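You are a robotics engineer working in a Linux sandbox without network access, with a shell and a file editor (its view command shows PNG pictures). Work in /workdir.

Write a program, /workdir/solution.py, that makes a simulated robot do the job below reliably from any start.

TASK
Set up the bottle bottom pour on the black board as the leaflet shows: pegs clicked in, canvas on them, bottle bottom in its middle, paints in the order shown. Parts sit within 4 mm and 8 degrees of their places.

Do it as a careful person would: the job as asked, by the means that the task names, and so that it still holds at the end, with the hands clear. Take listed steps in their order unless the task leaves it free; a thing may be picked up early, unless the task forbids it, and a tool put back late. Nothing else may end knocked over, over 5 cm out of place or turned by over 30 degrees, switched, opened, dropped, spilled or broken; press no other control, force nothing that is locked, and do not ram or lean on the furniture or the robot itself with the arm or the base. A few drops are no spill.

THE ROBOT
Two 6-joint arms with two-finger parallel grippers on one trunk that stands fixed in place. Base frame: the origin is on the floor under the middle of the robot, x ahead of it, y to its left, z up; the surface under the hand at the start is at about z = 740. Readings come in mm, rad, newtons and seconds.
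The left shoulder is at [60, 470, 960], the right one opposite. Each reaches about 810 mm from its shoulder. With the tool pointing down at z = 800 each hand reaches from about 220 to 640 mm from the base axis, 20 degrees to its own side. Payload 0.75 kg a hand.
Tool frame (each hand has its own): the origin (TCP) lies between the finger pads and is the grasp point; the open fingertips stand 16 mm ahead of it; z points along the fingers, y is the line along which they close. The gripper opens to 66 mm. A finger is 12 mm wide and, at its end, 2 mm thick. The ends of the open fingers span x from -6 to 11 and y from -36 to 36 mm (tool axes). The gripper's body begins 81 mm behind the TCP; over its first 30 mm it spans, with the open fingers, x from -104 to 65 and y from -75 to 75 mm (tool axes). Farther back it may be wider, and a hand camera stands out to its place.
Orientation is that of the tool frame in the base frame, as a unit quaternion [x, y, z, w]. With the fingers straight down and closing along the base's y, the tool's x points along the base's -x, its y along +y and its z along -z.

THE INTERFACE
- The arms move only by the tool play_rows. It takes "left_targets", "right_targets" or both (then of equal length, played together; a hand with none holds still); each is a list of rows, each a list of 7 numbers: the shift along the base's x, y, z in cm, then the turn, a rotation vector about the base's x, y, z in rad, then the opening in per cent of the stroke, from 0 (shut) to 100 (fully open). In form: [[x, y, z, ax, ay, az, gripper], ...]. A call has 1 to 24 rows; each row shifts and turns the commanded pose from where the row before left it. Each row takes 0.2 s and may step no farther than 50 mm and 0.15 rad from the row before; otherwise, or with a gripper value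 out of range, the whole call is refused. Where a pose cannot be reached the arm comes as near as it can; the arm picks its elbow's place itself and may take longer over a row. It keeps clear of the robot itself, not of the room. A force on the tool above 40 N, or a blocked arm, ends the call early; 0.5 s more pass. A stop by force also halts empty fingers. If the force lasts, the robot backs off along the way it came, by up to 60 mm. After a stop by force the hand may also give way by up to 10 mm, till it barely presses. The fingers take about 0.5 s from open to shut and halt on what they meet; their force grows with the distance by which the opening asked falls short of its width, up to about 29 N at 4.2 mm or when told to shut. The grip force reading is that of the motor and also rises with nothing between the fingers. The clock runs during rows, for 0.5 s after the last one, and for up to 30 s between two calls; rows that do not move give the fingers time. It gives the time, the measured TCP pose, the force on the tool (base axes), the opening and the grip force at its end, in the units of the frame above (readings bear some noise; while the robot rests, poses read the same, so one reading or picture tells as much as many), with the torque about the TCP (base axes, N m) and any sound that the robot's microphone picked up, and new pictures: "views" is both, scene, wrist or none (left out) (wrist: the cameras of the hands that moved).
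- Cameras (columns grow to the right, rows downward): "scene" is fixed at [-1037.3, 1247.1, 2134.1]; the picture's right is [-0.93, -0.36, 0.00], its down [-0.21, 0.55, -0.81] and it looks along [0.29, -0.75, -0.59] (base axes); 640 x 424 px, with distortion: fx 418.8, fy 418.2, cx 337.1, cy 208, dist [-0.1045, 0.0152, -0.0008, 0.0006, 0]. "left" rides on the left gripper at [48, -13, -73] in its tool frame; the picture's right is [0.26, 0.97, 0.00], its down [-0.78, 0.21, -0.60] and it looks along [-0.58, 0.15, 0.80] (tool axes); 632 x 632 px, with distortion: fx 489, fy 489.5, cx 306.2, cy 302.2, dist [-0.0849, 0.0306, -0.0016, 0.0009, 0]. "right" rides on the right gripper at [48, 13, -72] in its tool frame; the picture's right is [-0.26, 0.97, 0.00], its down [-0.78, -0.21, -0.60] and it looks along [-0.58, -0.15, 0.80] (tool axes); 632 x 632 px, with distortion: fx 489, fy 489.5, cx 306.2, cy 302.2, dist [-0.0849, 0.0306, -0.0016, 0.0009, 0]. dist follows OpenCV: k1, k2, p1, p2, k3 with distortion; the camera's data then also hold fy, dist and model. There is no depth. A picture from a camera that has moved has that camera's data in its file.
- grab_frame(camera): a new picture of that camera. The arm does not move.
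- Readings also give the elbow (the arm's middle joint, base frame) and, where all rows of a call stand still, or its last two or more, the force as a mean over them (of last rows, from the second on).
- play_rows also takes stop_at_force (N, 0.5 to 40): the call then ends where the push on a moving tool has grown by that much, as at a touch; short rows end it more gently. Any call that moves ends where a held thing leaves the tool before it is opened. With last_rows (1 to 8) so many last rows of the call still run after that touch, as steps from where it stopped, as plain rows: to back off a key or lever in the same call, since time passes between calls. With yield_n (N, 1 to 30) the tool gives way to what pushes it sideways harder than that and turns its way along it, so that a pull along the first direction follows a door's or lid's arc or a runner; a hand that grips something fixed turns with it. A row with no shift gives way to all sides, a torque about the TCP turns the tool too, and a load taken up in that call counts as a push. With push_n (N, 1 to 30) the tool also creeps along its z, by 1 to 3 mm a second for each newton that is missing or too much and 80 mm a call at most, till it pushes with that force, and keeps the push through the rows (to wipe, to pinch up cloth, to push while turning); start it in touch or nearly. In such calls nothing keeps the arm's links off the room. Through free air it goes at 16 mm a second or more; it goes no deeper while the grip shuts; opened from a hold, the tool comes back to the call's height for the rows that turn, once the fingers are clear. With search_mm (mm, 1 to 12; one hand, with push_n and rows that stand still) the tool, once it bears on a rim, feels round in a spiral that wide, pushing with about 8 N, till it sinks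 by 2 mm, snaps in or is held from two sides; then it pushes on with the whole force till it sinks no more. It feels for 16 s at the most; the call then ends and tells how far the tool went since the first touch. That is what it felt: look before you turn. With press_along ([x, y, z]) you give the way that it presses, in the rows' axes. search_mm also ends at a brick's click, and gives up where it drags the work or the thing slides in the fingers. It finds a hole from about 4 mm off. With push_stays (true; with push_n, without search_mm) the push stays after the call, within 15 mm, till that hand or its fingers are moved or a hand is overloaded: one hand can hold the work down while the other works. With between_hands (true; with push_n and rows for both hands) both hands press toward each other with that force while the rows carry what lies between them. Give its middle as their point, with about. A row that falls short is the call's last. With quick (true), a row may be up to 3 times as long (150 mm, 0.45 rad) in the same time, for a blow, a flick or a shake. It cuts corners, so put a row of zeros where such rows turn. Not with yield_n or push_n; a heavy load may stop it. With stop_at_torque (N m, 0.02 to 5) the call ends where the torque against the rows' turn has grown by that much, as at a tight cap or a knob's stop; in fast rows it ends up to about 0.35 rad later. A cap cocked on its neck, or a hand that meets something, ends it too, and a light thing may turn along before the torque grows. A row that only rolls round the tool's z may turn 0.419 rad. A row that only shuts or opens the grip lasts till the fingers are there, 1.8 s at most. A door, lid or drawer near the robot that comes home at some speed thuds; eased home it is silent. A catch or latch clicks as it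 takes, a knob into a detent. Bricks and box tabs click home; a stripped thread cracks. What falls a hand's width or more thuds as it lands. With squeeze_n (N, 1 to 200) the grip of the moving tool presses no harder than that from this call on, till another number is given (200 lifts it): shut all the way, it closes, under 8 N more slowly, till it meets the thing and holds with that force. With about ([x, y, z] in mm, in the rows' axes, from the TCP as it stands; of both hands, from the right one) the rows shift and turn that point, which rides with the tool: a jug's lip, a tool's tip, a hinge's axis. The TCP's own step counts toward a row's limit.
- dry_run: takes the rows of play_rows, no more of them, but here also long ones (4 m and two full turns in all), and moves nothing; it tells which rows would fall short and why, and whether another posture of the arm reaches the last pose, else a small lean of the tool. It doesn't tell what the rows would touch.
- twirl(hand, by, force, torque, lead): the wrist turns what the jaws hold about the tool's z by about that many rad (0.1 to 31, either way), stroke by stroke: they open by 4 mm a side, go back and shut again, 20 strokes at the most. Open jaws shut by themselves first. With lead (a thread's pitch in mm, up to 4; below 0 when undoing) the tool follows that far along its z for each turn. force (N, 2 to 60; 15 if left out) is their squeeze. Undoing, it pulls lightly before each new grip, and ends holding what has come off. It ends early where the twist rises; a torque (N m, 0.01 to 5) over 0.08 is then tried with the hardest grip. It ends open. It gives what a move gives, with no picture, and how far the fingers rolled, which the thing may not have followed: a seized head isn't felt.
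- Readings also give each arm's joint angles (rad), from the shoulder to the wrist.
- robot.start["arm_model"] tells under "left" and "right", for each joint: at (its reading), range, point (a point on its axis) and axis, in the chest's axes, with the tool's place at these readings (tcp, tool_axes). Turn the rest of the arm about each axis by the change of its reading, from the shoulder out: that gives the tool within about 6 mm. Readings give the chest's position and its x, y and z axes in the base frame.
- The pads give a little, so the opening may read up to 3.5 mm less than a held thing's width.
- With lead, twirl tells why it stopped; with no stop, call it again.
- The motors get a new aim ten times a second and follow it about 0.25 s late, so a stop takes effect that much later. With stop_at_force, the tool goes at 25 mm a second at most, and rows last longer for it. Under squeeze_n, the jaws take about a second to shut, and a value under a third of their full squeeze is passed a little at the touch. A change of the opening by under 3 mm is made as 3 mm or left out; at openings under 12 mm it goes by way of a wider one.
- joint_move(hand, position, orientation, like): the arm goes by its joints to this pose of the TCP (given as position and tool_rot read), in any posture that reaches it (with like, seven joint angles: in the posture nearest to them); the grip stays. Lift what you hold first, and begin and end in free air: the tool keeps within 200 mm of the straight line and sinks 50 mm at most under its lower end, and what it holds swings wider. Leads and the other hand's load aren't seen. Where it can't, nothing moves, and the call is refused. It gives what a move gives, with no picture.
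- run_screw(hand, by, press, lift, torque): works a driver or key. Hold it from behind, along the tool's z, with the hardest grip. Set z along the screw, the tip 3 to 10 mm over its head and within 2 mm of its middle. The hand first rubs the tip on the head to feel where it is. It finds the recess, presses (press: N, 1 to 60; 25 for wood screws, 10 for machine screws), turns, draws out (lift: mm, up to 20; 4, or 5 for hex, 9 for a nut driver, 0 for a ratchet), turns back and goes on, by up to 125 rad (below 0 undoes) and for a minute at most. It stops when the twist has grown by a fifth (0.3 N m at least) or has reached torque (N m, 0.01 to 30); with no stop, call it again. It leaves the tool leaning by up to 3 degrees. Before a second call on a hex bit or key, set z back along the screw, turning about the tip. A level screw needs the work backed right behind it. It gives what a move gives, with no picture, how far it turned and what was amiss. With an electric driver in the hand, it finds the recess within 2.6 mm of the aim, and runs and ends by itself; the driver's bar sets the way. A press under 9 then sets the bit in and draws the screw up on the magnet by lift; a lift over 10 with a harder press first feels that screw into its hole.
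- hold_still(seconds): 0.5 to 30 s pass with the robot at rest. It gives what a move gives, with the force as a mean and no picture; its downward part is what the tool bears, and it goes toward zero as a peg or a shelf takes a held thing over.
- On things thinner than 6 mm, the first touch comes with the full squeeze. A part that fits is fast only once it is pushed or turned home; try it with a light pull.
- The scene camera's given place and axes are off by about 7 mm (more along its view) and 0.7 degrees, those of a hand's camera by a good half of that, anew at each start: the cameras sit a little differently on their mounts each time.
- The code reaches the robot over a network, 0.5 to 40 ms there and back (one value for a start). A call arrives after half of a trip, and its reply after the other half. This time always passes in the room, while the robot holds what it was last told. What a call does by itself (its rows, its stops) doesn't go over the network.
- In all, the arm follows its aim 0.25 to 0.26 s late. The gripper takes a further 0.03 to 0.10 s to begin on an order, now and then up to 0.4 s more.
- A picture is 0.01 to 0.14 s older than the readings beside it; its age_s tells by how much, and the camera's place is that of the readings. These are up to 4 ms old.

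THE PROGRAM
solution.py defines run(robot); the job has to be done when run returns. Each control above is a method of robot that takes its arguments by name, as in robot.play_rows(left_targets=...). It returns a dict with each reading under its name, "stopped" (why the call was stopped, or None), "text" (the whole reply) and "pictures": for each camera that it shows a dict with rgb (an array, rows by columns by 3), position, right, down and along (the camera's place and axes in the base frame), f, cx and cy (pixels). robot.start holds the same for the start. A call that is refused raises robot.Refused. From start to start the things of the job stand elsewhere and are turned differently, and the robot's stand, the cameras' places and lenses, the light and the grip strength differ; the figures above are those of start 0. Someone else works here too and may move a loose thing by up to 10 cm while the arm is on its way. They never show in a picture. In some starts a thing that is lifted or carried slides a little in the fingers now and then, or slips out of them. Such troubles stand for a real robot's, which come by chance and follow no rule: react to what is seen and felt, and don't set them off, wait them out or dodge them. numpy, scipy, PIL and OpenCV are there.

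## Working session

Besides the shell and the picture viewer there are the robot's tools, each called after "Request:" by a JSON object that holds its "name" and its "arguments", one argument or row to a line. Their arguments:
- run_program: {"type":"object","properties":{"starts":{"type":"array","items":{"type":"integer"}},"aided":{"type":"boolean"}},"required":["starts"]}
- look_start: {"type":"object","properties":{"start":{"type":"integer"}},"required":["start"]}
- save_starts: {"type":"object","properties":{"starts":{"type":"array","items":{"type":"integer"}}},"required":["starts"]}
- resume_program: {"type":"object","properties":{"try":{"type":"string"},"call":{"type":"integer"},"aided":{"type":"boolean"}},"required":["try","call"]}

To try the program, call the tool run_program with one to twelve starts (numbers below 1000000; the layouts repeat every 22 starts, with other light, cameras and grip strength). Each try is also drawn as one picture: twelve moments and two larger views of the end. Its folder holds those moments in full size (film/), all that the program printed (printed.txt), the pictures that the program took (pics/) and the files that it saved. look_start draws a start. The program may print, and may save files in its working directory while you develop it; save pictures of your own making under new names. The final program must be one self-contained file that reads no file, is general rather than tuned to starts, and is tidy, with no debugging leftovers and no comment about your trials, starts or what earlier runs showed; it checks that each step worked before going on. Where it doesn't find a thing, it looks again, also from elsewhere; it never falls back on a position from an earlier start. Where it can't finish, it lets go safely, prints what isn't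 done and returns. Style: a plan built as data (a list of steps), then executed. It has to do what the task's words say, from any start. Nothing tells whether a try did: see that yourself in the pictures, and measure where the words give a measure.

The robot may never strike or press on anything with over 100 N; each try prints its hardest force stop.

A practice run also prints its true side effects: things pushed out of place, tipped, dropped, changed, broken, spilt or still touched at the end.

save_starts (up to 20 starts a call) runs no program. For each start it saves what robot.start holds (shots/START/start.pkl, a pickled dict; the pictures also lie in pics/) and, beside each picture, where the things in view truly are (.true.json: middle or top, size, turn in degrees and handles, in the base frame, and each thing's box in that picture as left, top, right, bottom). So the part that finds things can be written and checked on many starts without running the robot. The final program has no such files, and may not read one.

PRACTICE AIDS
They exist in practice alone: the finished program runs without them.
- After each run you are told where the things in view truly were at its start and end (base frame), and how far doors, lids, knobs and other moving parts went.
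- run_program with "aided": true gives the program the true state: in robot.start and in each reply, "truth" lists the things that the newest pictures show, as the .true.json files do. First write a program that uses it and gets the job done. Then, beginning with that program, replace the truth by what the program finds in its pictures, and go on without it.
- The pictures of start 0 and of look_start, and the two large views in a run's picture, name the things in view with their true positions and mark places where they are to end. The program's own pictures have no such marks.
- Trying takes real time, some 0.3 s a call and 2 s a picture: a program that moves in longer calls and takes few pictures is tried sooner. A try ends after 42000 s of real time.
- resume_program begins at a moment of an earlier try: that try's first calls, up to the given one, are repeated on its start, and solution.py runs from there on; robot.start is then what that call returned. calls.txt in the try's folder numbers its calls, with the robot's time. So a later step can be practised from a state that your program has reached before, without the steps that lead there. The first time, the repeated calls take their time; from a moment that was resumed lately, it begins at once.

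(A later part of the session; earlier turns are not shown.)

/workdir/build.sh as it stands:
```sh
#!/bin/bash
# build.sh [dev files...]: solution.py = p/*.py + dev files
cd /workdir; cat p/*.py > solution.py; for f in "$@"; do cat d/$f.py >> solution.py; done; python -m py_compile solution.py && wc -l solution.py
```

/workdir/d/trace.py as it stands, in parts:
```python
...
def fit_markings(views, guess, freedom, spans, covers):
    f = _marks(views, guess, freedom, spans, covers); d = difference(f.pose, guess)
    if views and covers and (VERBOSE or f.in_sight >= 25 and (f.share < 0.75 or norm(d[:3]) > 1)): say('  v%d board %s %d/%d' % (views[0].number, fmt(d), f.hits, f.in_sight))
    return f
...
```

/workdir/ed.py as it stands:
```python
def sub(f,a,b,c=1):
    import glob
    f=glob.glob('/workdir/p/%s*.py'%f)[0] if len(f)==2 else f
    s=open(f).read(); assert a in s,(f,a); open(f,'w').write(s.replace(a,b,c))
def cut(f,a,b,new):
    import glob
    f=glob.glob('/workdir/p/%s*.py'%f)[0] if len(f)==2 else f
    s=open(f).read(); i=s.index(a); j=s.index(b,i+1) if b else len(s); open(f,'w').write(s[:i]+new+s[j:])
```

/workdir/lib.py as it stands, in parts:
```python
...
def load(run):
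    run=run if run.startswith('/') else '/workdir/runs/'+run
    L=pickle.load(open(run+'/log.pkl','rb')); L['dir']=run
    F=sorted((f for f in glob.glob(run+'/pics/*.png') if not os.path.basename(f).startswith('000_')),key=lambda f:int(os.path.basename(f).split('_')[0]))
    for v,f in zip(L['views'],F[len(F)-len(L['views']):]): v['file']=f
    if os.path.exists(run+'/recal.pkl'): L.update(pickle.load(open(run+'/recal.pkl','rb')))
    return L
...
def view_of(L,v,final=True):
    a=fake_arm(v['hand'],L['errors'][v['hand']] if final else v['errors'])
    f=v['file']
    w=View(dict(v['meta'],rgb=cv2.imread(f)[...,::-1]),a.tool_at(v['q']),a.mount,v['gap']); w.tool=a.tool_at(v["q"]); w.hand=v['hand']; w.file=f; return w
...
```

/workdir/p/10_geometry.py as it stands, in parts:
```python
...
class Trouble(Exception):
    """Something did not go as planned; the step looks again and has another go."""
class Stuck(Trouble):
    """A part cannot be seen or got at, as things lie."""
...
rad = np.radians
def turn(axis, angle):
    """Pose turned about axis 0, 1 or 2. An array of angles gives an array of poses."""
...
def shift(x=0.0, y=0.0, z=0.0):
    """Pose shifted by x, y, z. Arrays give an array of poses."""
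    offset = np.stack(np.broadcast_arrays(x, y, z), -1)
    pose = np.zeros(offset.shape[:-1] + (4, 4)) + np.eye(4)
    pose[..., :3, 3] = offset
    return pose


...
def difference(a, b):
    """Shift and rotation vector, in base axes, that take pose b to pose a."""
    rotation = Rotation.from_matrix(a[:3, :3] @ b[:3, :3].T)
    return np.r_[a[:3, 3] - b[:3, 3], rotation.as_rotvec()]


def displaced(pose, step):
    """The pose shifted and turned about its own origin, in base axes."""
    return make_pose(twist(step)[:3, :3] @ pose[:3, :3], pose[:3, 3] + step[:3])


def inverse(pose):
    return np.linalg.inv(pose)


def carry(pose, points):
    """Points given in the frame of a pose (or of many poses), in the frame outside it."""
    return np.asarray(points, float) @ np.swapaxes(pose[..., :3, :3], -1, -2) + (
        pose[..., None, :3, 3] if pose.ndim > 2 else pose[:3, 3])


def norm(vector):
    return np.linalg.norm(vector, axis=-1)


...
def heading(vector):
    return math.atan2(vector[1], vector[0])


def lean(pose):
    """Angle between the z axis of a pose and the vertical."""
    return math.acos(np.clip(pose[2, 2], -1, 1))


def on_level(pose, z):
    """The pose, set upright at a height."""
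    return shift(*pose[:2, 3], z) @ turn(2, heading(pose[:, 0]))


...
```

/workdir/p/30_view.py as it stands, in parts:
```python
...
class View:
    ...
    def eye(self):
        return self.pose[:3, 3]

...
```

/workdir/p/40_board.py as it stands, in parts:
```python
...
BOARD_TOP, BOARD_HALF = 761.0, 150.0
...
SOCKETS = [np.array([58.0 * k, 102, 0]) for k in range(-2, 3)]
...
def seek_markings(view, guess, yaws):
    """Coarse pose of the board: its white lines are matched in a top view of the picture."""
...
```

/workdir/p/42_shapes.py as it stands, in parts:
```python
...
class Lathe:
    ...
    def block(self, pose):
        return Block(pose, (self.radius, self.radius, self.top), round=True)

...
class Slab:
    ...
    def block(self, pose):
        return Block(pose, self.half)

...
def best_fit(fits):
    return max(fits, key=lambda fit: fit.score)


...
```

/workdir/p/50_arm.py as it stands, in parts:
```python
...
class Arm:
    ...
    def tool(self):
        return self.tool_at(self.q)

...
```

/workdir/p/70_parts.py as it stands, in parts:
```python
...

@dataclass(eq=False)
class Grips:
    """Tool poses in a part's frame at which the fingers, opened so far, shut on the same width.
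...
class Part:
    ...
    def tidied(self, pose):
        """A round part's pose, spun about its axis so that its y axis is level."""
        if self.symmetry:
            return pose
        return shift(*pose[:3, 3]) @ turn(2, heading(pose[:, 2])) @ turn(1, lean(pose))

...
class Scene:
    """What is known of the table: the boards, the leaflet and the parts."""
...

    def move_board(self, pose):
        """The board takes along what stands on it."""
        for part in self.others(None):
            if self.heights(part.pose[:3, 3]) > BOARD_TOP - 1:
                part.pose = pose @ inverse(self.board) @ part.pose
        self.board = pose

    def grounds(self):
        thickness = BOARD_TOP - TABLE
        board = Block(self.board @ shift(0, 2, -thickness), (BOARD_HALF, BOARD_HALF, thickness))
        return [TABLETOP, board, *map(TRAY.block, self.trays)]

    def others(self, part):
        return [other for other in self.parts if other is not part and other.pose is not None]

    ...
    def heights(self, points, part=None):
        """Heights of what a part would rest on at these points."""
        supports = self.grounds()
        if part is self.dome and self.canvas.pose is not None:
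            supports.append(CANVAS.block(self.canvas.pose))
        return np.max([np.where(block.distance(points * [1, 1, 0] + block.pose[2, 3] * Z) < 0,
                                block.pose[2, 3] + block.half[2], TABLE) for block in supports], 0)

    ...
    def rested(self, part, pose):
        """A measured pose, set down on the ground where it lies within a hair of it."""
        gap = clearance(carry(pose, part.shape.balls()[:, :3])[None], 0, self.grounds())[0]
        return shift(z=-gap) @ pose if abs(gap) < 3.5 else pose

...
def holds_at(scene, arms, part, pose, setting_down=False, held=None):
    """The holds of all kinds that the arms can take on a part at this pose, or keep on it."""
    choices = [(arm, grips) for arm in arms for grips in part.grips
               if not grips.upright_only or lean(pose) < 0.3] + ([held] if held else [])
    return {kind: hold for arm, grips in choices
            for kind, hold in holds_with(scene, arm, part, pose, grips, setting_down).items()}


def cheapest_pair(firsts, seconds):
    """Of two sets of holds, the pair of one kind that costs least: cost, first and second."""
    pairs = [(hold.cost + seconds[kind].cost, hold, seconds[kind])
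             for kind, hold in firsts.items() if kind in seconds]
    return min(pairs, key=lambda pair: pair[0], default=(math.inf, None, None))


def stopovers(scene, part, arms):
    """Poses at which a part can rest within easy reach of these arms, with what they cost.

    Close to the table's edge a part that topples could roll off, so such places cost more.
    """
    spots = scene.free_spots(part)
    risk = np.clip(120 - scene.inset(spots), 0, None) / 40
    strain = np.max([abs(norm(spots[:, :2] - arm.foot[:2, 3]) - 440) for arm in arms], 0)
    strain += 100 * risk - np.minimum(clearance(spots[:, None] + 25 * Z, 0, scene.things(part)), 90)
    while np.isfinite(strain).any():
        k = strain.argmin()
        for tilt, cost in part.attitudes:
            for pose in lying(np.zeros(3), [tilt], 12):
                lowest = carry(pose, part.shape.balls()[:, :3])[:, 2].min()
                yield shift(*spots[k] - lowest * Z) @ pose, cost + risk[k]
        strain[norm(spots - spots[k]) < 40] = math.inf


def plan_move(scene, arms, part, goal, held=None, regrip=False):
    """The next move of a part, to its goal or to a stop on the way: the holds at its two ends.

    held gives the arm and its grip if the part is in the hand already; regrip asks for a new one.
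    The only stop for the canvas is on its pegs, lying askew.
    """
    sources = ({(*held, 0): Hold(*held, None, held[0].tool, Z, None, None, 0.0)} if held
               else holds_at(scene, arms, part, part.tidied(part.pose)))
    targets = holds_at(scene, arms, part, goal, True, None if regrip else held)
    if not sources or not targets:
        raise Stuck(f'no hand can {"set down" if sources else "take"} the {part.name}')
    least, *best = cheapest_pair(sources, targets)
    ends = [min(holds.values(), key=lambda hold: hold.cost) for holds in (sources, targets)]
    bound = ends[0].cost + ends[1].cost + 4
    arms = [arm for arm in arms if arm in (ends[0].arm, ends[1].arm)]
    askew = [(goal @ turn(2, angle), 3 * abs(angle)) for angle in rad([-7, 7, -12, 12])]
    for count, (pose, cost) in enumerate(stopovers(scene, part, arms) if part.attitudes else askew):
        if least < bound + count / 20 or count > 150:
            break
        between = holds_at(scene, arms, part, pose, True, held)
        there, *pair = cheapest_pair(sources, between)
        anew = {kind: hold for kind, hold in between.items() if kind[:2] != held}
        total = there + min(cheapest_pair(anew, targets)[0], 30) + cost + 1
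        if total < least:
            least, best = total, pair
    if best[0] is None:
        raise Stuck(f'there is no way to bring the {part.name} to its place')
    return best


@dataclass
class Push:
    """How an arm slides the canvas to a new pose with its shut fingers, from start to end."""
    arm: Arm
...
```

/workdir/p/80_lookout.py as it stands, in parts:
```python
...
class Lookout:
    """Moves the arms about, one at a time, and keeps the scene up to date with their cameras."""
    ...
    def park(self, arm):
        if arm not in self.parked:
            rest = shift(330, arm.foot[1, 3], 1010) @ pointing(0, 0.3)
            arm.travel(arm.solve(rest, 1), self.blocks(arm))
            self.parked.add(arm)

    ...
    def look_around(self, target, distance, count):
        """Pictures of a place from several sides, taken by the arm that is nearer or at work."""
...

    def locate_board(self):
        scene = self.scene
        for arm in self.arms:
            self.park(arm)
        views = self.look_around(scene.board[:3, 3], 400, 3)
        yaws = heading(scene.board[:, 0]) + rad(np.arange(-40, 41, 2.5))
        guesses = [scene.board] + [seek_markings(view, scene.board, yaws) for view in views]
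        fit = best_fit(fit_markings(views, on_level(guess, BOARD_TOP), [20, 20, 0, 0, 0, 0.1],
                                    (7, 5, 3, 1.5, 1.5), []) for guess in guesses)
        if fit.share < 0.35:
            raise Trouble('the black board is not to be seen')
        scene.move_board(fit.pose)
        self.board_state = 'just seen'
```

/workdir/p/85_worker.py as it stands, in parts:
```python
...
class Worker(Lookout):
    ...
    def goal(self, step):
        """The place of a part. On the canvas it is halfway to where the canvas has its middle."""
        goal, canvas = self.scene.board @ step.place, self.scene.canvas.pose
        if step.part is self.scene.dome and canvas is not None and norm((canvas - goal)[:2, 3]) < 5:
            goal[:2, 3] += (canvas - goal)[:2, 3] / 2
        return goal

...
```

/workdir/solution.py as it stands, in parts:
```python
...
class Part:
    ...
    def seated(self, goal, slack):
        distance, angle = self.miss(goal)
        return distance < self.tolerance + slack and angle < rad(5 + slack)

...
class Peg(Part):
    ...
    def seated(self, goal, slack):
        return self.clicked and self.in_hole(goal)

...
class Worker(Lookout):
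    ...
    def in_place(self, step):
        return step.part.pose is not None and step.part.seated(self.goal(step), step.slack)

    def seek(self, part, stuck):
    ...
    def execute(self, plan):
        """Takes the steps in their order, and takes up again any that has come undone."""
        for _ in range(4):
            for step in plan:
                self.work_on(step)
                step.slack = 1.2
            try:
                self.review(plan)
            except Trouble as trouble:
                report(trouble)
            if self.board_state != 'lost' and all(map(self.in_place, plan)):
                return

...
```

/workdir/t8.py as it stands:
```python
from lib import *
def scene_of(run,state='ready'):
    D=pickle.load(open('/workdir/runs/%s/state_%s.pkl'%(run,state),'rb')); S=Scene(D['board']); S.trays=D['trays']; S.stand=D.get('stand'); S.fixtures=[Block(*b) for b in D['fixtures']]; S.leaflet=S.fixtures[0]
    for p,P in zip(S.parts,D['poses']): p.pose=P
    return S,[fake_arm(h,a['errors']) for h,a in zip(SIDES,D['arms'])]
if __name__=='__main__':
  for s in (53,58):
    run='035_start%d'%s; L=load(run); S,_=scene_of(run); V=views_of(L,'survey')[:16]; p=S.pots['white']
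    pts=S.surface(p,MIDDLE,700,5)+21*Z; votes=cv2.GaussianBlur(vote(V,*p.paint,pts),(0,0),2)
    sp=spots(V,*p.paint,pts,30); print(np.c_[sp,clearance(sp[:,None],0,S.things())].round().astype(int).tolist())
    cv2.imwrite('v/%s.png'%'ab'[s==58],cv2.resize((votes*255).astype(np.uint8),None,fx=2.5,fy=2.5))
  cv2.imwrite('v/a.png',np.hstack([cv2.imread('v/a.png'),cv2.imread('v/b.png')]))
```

```bash
cd /workdir && sed -n '117,192p' runs/046_start111/dev.txt | grep -vE 'in hand|shut gap' | cut -c1-130; cat > t33.py <<'E'
from t8 import *
S,A=scene_of('046_start111','navy_paint'); p=S.pots['white']; goal=S.board@shift(*SOCKETS[1]+13.5*Z); print(goal[:3,3])
T=holds_at(S,A,p,goal,True)
for k,h in sorted(T.items(),key=lambda kh:kh[1].cost)[:14]: print(h.arm.hand,h.grips.width,'tilt %.0f'%(180-np.degrees(lean(h.tool))),'%.1f'%h.cost, 'az %.0f'%np.degrees(heading(h.tool[:,2])))
E
python t33.py
```

```text
miss [0.8 0. ]
== checkpoint bottle bottom call 691
 plan navy paint right g47 tilt 10 cost 0.0 -> right g47 tilt 10 cost 0.0 [ 520. -108.  787.]
  v124 confirm  [-0.5 -0.3 -0.3 | -0.2 0.6 -0.0] 69/71
  v125 confirm  [0.3 0.3 -0.3 | -0.0 0.0 0.0] 66/73
  v126 confirm  [-0.0 0.1 -0.3 | 0.1 0.1 -0.0] 63/71
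  v130 confirm  [-0.2 0.1 -0.9 | -0.2 0.4 0.0] 115/132
 plan navy paint left g47 tilt 47 cost 2.1 -> left g47 tilt 47 cost 0.5 GOAL
  v132 confirm  [-0.6 0.5 -0.2 | 0.4 -0.1 -0.0] 40/47
  #745 approach err [0.3 2.1 -2.2 | 0.2 0.3 0.5]
  v133 confirm  [0.9 -0.3 -0.4 | 0.1 -0.0 -0.0] 58/65
  v134 confirm  [-0.1 -0.0 -0.3 | 0.1 0.1 0.0] 59/68
  v138 confirm  [-1.1 -0.2 0.6 | 0.6 1.9 -0.0] 108/116
miss [1.3 0. ]
== checkpoint navy paint call 780
STRESS upside
 plan white paint right g42 tilt 64 cost 0.5 -> right g42 tilt 18 cost 0.2 [ 532. -264.  769.]
  v140 confirm  [0.9 -0.3 -0.1 | -0.8 -0.8 0.0] 29/31
  v141 confirm  [-0.5 0.1 -0.3 | 0.3 0.1 -0.0] 30/32
  v142 confirm  [0.9 0.0 -0.3 | -0.3 -0.5 -0.0] 39/47
  v146 confirm FAIL [2.7 0.6 0.2 | 0.1 0.2 -1.7] 38/100
!! the white paint is not where it was thought to be
  v149 located [ 538.8 -263.8  769.2] lean 83
 plan white paint right g42 tilt 37 cost 0.4 -> right g42 tilt 60 cost 0.5 GOAL
  v150 confirm  [-0.2 -0.1 0.1 | 0.8 -0.0 0.1] 49/51
  v151 confirm  [-0.1 0.0 -0.4 | -0.4 0.0 -0.2] 46/48
  v152 confirm  [-0.1 -0.2 -0.6 | -1.1 0.0 0.3] 45/47
  v156 confirm  [-1.0 1.2 -0.3 | 0.2 -0.9 -0.0] 77/95
miss [1.6 0. ]
== checkpoint white paint call 876
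STRESS upside done
  v159 located [ 530.  -262.2  774.9] lean 179
 plan white paint right g42 tilt 61 cost 0.5 -> right g42 tilt 37 cost 0.3 [ 568. -108.  782.]
  v160 confirm  [-0.2 -0.6 -0.7 | -0.4 0.8 -0.0] 25/27
  v161 confirm  [0.6 0.3 -0.5 | -0.2 0.0 -0.0] 41/42
  v162 confirm  [0.5 -0.1 -0.1 | 0.5 1.4 -0.0] 42/46
  v166 confirm  [-0.7 -1.2 -1.5 | -0.4 0.3 -0.2] 90/98
 plan white paint right g42 tilt 22 cost 0.3 -> right g42 tilt 22 cost 0.2 [ 520. -108.  782.]
  v168 confirm  [0.0 0.3 -1.0 | -0.1 0.0 0.1] 49/51
  v169 confirm  [-0.1 -0.3 -1.1 | -0.2 0.1 0.0] 48/50
  v170 confirm  [-0.2 -0.2 -1.4 | 0.3 -0.2 0.0] 46/49
  v174 confirm  [0.6 -0.3 -1.5 | -0.4 0.3 -0.3] 99/101
 plan white paint right g42 tilt 22 cost 0.2 -> right g42 tilt 22 cost 0.2 [ 604. -192.  761.]
  v176 confirm  [0.1 -0.3 -0.8 | -1.9 1.1 -0.2] 41/41
  v177 confirm  [0.2 0.2 -1.2 | -1.4 0.8 -0.3] 48/50
  v178 confirm  [-0.7 0.1 -1.6 | -0.1 0.0 -0.0] 48/48
  v182 confirm  [0.7 1.2 -1.7 | 0.2 -0.6 0.7] 96/103
 plan white paint right g42 tilt 23 cost 0.2 -> right g42 tilt 22 cost 0.2 [ 604. -192.  761.]
[636.89  72.6  774.5 ]
left 47 tilt 44 2.0 az -63
left 47 tilt 47 2.2 az -63
left 47 tilt 38 2.3 az -55
left 47 tilt 50 2.5 az -63
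left 47 tilt 54 2.9 az -71
left 47 tilt 58 3.2 az -71
left 47 tilt 50 4.7 az -71
left 47 tilt 47 4.8 az -63
left 47 tilt 44 5.0 az -63
left 47 tilt 38 6.2 az -63
left 42 tilt 34 9.6 az -55
left 47 tilt 62 9.6 az -71
```

```bash
cd /workdir && grep -n -A8 '^def lying' p/*.py; cat > t33.py <<'E'
from t8 import *
S,A=scene_of('046_start111','navy_paint'); p=S.pots['white']; goal=S.board@shift(*SOCKETS[1]+13.5*Z)
L=load('046_start111'); v=[v for v in L['views'] if v.get('part',('',))[0]=='white paint'][-1]; p.pose=S.rested(p,v['part'][1]); print(p.pose[:3,3],np.degrees(lean(p.pose)),np.degrees(heading(p.pose[:,2])))
T=holds_at(S,A,p,goal,True); So=holds_at(S,A,p,p.tidied(p.pose)); print('direct',cheapest_pair(So,T)[0])
for count,(pose,cost) in enumerate(stopovers(S,p,A)):
    if count>150: break
    B=holds_at(S,A,p,pose,True); a=cheapest_pair(So,B)[0]; b=cheapest_pair(B,T)[0]
    if lean(pose)<0.1 or b<30: print(count,pose[:3,3].round(),'lean %.0f cost %.1f there %.1f on %.1f'%(np.degrees(lean(pose)),cost,a,b))
E
python t33.py
```

```text
p/42_shapes.py:214:def lying(point, tilts, count):
p/42_shapes.py-215-    """Poses at a point with these tilts, each toward count directions unless it is on end."""
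p/42_shapes.py-216-    return [shift(*point) @ turn(2, 2 * math.pi * k / count) @ turn(1, tilt)
p/42_shapes.py-217-            for tilt in tilts for k in range(count if math.sin(tilt) > 0.01 else 1)]
p/42_shapes.py-218-
p/42_shapes.py-219-
p/42_shapes.py-220-def scan(views, outline_for, centre, reach, yaws, paint, contrast):
p/42_shapes.py-221-    """The likeliest level poses of a large thing anywhere within reach of a place."""
p/42_shapes.py-222-    tiles = level_grid(centre, max(round(reach / 100 - 0.5), 0) * 100, 100).reshape(-1, 3)
[ 603.78 -191.7   760.93] 82.28808321530687 30.051684336378955
direct inf
0 [ 520. -108.  787.] lean 0 cost 0.0 there inf on 4.4
13 [508. 120. 787.] lean 0 cost 0.0 there inf on 2.5
18 [508. 120. 782.] lean 83 cost 2.0 there inf on 11.9
19 [508. 120. 782.] lean 83 cost 2.0 there inf on 13.9
26 [ 520. -180.  766.] lean 0 cost 0.0 there inf on inf
39 [ 568. -108.  787.] lean 0 cost 0.0 there inf on inf
52 [ 568. -168.  766.] lean 0 cost 0.0 there inf on inf
65 [556. 132. 787.] lean 0 cost 0.0 there inf on 2.5
70 [556. 132. 782.] lean 83 cost 2.0 there inf on 11.1
71 [556. 132. 782.] lean 83 cost 2.0 there inf on 14.0
78 [ 604. -192.  766.] lean 0 cost 0.0 there inf on inf
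91 [520. 228. 775.] lean 0 cost 0.0 there inf on 2.5
95 [520. 228. 769.] lean 83 cost 2.0 there inf on 11.1
97 [520. 228. 769.] lean 83 cost 2.0 there inf on 11.8
98 [520. 228. 769.] lean 83 cost 2.0 there inf on 10.3
104 [ 472. -108.  787.] lean 0 cost 1.1 there inf on 2.8
117 [460. 120. 787.] lean 0 cost 1.1 there inf on 2.5
120 [460. 120. 782.] lean 83 cost 3.1 there 17.8 on 12.2
121 [460. 120. 782.] lean 83 cost 3.1 there inf on 11.4
122 [460. 120. 782.] lean 83 cost 3.1 there inf on 10.9
123 [460. 120. 782.] lean 83 cost 3.1 there inf on 12.3
130 [ 532. -264.  774.] lean 0 cost 0.0 there inf on inf
143 [ 472. -180.  766.] lean 0 cost 1.2 there inf on inf
```

```bash
cd /workdir && cat > e.py <<'E'
from ed import *
cut('70','def cheapest_pair(','def stopovers(','''def cheapest(holds, onward):
    """Of some holds, the one that costs least with all that follows: cost, hold and next hold.

    onward gives for each kind of hold what the rest of the way costs and where to set down next.
    """
    ways = [(hold.cost + onward[kind][0], hold, onward[kind][1])
            for kind, hold in holds.items() if kind in onward]
    return min(ways, key=lambda way: way[0], default=(math.inf, None, None))


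''')
cut('70','    least, *best = cheapest_pair(sources, targets)','@dataclass\nclass Push','''    ends = [min(holds.values(), key=lambda hold: hold.cost) for holds in (sources, targets)]
    bound = ends[0].cost + ends[1].cost + 4
    arms = [arm for arm in arms if arm in (ends[0].arm, ends[1].arm)]
    askew = [(goal @ turn(2, angle), 3 * abs(angle)) for angle in rad([-7, 7, -12, 12])]
    onward, stops = {kind: (hold.cost, hold) for kind, hold in targets.items()}, []
    for pose, cost in stopovers(scene, part, arms) if part.attitudes else askew:
        if cheapest(sources, onward)[0] < bound + len(stops) / 20 or len(stops) > 150:
            break
        holds = holds_at(scene, arms, part, pose, True, held)
        stops.append((holds, {kind: holds[kind] for kind in holds if kind[:2] != held}, cost + 1))
        for holds, anew, toll in reversed(stops):
            rest = toll + cheapest(anew, onward)[0]
            onward.update({kind: (hold.cost + rest, hold) for kind, hold in holds.items()
                           if hold.cost + rest < onward.get(kind, [math.inf])[0]})
    _, source, target = cheapest(sources, onward)
    if source is None:
        raise Stuck(f'there is no way to bring the {part.name} to its place')
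    return source, target


''')
cut('70','    def move_board(self, pose):','    def grounds(self):','''    def riders(self, board):
        """Where the parts that stand on the board would be if it had this pose."""
        return {part: board @ inverse(self.board) @ part.pose for part in self.others(None)
                if self.heights(part.pose[:3, 3]) > BOARD_TOP - 1}

    def move_board(self, board):
        for part, pose in self.riders(board).items():
            part.pose = pose
        self.board = board

''')
cut('80','    def locate_board(self):',None,'''    def locate_board(self):
        """Seeks the board anew, with whatever stands on it."""
        def fit_from(guess):
            covers = [part.shape.block(pose) for part, pose in scene.riders(guess).items()]
            return fit_markings(views, guess, [20, 20, 0, 0, 0, 0.1], (7, 5, 3, 1.5, 1.5), covers)

        scene = self.scene
        for arm in self.arms:
            self.park(arm)
        views = self.look_around(scene.board[:3, 3], 400, 3)
        yaws = heading(scene.board[:, 0]) + rad(np.arange(-40, 41, 2.5))
        guesses = [scene.board] + [seek_markings(view, scene.board, yaws) for view in views]
        fit = best_fit(fit_from(on_level(guess, BOARD_TOP)) for guess in guesses)
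        if fit.share < 0.5:
            raise Trouble('the black board is not to be seen')
        scene.move_board(fit.pose)
        self.board_state = 'just seen'


''')
E
python e.py; grep -n '.\{101,\}' p/*.py; cat > t33.py <<'E'
from t8 import *
S,A=scene_of('046_start111','navy_paint'); p=S.pots['white']; goal=S.board@shift(*SOCKETS[1]+13.5*Z)
L=load('046_start111'); v=[v for v in L['views'] if v.get('part',('',))[0]=='white paint'][-1]; p.pose=S.rested(p,v['part'][1])
for k in range(6):
    t=time.time(); a,b=plan_move(S,A,p,goal); print(a.arm.hand,a.grips.width,'%.1f %.1f'%(a.cost,b.cost),b.pose[:3,3],'lean %.0f'%np.degrees(lean(b.pose)),'%.0fs'%(time.time()-t)); p.pose=b.pose
    if norm((b.pose-goal)[:3,3])<1: break
for s in (110,112,126):
    run='046_start%d'%s; L=load(run); V=[view_of(L,v) for v in L['views'][-3:]]
    for d in ((0,0,0),(8,-5,2),(30,20,10),(-50,40,-15)):
        S,A=scene_of(run,'yellow_paint'); true=S.board; S.move_board(displaced(S.board,np.array([d[0],d[1],0,0,0,rad(d[2])])))
        w=Lookout.__new__(Lookout); w.scene=S; w.arms=[]; w.look_around=lambda *a:V
        try: w.locate_board(); print(s,d,difference(S.board,true))
        except Trouble as e: print(s,d,e)
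E
python t33.py
```

```text
right 42 0.2 0.2 [ 520.   -180.    760.89] lean 83 26s
right 42 0.2 0.6 [ 520. -108.  787.] lean 0 3s
left 47 2.2 2.2 [636.89  72.6  774.5 ] lean 0 4s
110 (0, 0, 0) [-0.55  0.29  0.    0.    0.    0.  ]
110 (8, -5, 2) [-0.55  0.29  0.    0.    0.    0.  ]
110 (30, 20, 10) [-0.55  0.29  0.    0.    0.    0.  ]
110 (-50, 40, -15) [-0.55  0.29  0.    0.    0.    0.  ]
112 (0, 0, 0) [ 1.   -0.27  0.    0.    0.   -0.  ]
112 (8, -5, 2) [ 1.   -0.27  0.    0.    0.   -0.  ]
112 (30, 20, 10) [ 1.   -0.27  0.    0.    0.   -0.  ]
112 (-50, 40, -15) [ 1.   -0.27  0.    0.    0.   -0.  ]
126 (0, 0, 0) [-0.39 -0.36  0.    0.    0.   -0.  ]
126 (8, -5, 2) [-0.39 -0.36  0.    0.    0.   -0.  ]
126 (30, 20, 10) [-0.39 -0.36  0.    0.    0.   -0.  ]
126 (-50, 40, -15) [-0.39 -0.36  0.    0.    0.   -0.  ]
```

```bash
cd /workdir && cat chk.py; sed -n '/checkpoint peg 4/,/checkpoint bottle/p' runs/046_start127/dev.txt | cut -c1-140; tail -9 runs/046_start127/dev.txt | cut -c1-140; sed -n '150,162p' runs/046_start112/dev.txt | cut -c1-260
```

```text
"""chk.py RUNGLOB: troubles and true final errors"""
from lib import *
import collections,re
for r in runs(sys.argv[1]):
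    D=open(r+'/dev.txt').read().split('\n'); L=pickle.load(open(r+'/log.pkl','rb')); T={}; pegs=[]
    for v in L['views']:
        for t in v['truth'] or []:
            T[t['name']]=t
    n=int(r.split('start')[1]); o='%s L%d calls %d views %d '%(os.path.basename(r),n%22,L['log'][-1][3],len(L['views']))
    if 'black pouring board' in T:
        B=T['black pouring board']; F=inverse(shift(*B['centre'][:2],761)@turn(2,rad(B['yaw'])))
        G={'small blank canvas':(0,-52,32.5),'small bottle bottom':(0,-52,53.5),**{p+' paint pot':(58*(k-2),100,14) for k,p in enumerate(('navy','white','turquoise','green','yellow'))}}
        o+='err '+' '.join('%.1f'%norm(carry(F,T[k]['centre'])-g) if k in T else '?' for k,g in G.items())
    print(o,'snaps',sum('heard: snap' in d for d in D),'|',open(r+'/printed.txt').read().strip()[-150:].replace('\n',' '))
    C=collections.Counter(d[3:] for d in D if d.startswith('!!'))
    for k,c in C.items(): print('     ',c,k)
    for d in D:
        if 'heard' in d and 'snap' not in d: print('     ',d.strip()[:150])
== checkpoint peg 4 call 534
 plan canvas left g17 tilt 68 cost 2.2 -> left g17 tilt 66 cost 2.4 GOAL
  v97 confirm  [-1.1 1.3 -0.1 | -0.1 0.3 -0.0] 72/78
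  v98 confirm  [0.1 0.3 0.4 | 0.1 -0.1 -0.0] 69/78
  v99 confirm  [0.4 0.1 -0.1 | 0.1 0.2 -0.0] 70/78
  #552 shut gap 23.0
  v101 in hand [-3.6 3.3 1.7 | -1.3 -1.4 -0.1] 264/282 (slid 264/282) gap 16.2
  v103 in hand [1.1 -1.0 1.6 | -0.1 -0.1 0.1] 259/274 (slid 259/274) gap 16.2
  v102 board [-0.2 -0.3 1.3 | -0.1 0.2 -0.1] 178/179
  #585 shut gap 16.8
  v104 lying [-2.5 -2.1 1.7 | 0.8 -0.2 -0.7] 271/282
  v106 lying [-1.6 -1.4 -0.3 | 0.1 -0.1 -1.0] 268/282
  v108 lying [-1.7 -0.9 -0.1 | 0.3 -0.2 0.0] 269/282
  v110 lying [0.6 -1.3 -0.7 | -0.1 -0.3 -0.2] 264/282
  v112 lying [0.3 1.1 0.5 | 0.2 -0.1 0.3] 262/282
  v114 board [-0.2 0.3 1.2 | -0.1 0.4 -0.0] 248/251
  v114 confirm  [0.4 1.3 0.6 | -0.2 0.1 0.3] 261/270
miss [1.5 0. ]
== checkpoint canvas call 651
 plan bottle bottom right g57 tilt 1 cost 0.1 -> right g57 tilt 0 cost 1.4 GOAL
  v116 confirm  [1.0 0.0 0.0 | 0.1 0.6 0.1] 46/47
  v117 confirm  [0.1 -0.1 0.0 | 0.2 -0.6 0.1] 44/44
  v118 confirm  [0.0 -0.1 0.1 | -0.4 -0.5 -0.2] 40/41
  #664 shut gap 54.9
  v119 in hand [-0.3 -0.1 -0.3 | -0.2 -0.3 0.1] 40/41 (slid 40/41) gap 54.9
  v120 in hand [-0.1 -0.1 -0.0 | -0.1 -0.3 0.0] 41/41 (slid 41/41) gap 54.9
  v121 in hand [-0.0 -0.0 0.0 | 0.0 -0.2 -0.0] 41/41 (slid 41/41) gap 54.9
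  v122 confirm  [-0.3 0.9 0.4 | -0.1 0.6 -0.8] 90/94
miss [1.6 0. ]
== checkpoint bottle bottom call 689
== checkpoint yellow paint call 935
  v164 confirm  [0.1 -0.0 -0.6 | 0.2 -0.2 -0.0] 460/480
  v164 confirm  [0.2 -0.0 -0.3 | 0.6 -0.2 -0.1] 180/183
  v164 confirm  [0.6 -0.3 -0.2 | 0.1 -1.0 0.0] 233/249
  v164 confirm  [0.8 -0.2 -0.1 | 0.7 -2.0 -0.0] 114/123
  v164 confirm  [-0.0 0.1 -0.2 | 0.7 -0.1 -0.0] 165/176
  v164 confirm  [0.0 -0.1 -0.5 | 0.1 0.3 -0.0] 159/168
  v164 confirm  [0.2 -0.5 0.2 | 0.0 -0.7 0.0] 126/136
END 98.872739228 MB 272
== checkpoint bottle bottom call 819
 plan navy paint right g47 tilt 43 cost 0.4 -> right g47 tilt 44 cost 1.4 GOAL
  v142 confirm  [-0.3 0.6 -0.1 | 0.8 0.7 -0.0] 49/51
  v143 confirm  [-0.4 0.5 -0.2 | 0.2 0.1 -0.0] 62/66
  v144 confirm  [0.4 -0.3 -0.1 | -0.2 -0.2 -0.0] 64/72
  #834 shut gap 46.4
  v145 in hand [0.0 0.0 0.0 | 0.0 0.0 0.0] 9/64 (slid 12/41) gap 47.1
   #837 stopped (right hand): the held thing left the tool; the commanded pose is now the measured one stopped (right hand): the held thing left the tool; the commanded pose is now the measured one
!! the right arm did not arrive
!! the navy paint has slipped from the fingers
  v147 located [ 340.  -427.8  774.4] lean 0
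 plan navy paint right g47 tilt 44 cost 0.5 -> right g47 tilt 44 cost 1.9 GOAL
  v148 confirm  [-0.3 0.3 -0.3 | 0.1 0.3 -0.0] 47/49
```

```bash
cd /workdir && cat > t34.py <<'E'
"""true against estimated final places"""
from lib import *
G={'canvas':('small blank canvas',(0,-52)),'bottle bottom':('small bottle bottom',(0,-52)),**{p+' paint':(p+' paint pot',(58*(k-2),100)) for k,p in enumerate(('navy','white','turquoise','green','yellow'))}}
R={k:[] for k in G}
for r in sum((runs(g) for g in sys.argv[1:]),[]):
    if not os.path.exists(r+'/state_yellow_paint.pkl'): continue
    L=pickle.load(open(r+'/log.pkl','rb')); T={t['name']:t for v in L['views'] for t in v['truth'] or []}; D=pickle.load(open(r+'/state_yellow_paint.pkl','rb'))
    if not T: continue
    B=T['black pouring board']; yaw=heading(D['board'][:,0]); F=inverse(shift(*B['centre'][:2],761)@turn(2,rad(B['yaw']))); names=[p.name for p in Scene(np.eye(4)).parts]
    for k,(n,g) in G.items():
        true=carry(F,T[n]['centre'])[:2]-g; est=carry(inverse(D['board']),D['poses'][names.index(k)][:3,3])[:2]-np.add(g,(0,2)); W=turn(2,yaw)[:2,:2]
        R[k].append(np.r_[W@true,W@est,int(r.split('start')[1])])
for k,a in R.items():
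    a=np.array(a); d=a[:,:2]-a[:,2:4]; print('%-16s'%k,len(a),'true',a[:,:2].mean(0),a[:,:2].std(0),'est',a[:,2:4].mean(0),a[:,2:4].std(0),'true-est',d.mean(0),d.std(0),'max',norm(a[:,:2]).max().round(1))
E
python t34.py '04[236]_*'
```

```text
canvas           30 true [0.16 0.21] [0.81 0.96] est [0.15 0.02] [0.66 0.86] true-est [0.  0.2] [0.42 0.58] max 3.2
bottle bottom    30 true [0.25 0.41] [1.01 1.19] est [0.3  0.17] [0.69 0.82] true-est [-0.04  0.24] [0.77 0.63] max 3.3
navy paint       30 true [-0.02 -0.22] [0.93 0.76] est [-0.47 -0.01] [0.62 0.58] true-est [ 0.45 -0.21] [0.66 0.57] max 2.2
white paint      30 true [ 0.25 -0.25] [0.74 0.91] est [ 0.05 -0.21] [0.68 0.72] true-est [ 0.19 -0.04] [0.69 0.71] max 2.4
turquoise paint  30 true [ 0.08 -0.11] [0.6  0.88] est [-0.23 -0.18] [0.57 0.77] true-est [0.31 0.07] [0.58 0.59] max 2.0
green paint      30 true [-0.02 -0.04] [0.55 0.83] est [-0.23 -0.16] [0.6  0.59] true-est [0.21 0.13] [0.67 0.61] max 2.0
yellow paint     30 true [-0.09 -0.17] [0.82 0.99] est [-0.17 -0.27] [0.66 0.76] true-est [0.08 0.1 ] [0.81 0.65] max 2.5
```

```bash
cd /workdir && cat > e.py <<'E'
from ed import *
sub('85','''        return step.part.pose is not None and step.part.seated(self.goal(step), step.slack)
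''','''        known = self.board_state != 'lost' and step.part.pose is not None
        return known and step.part.seated(self.goal(step), step.slack)
''')
sub('85',"if self.board_state != 'lost' and all(map(self.in_place, plan)):","if all(map(self.in_place, plan)):")
E
python e.py
./build.sh log trace full stress; echo "STRESS = (133, 128, 129)" >> solution.py
```

```text
2426 solution.py
```

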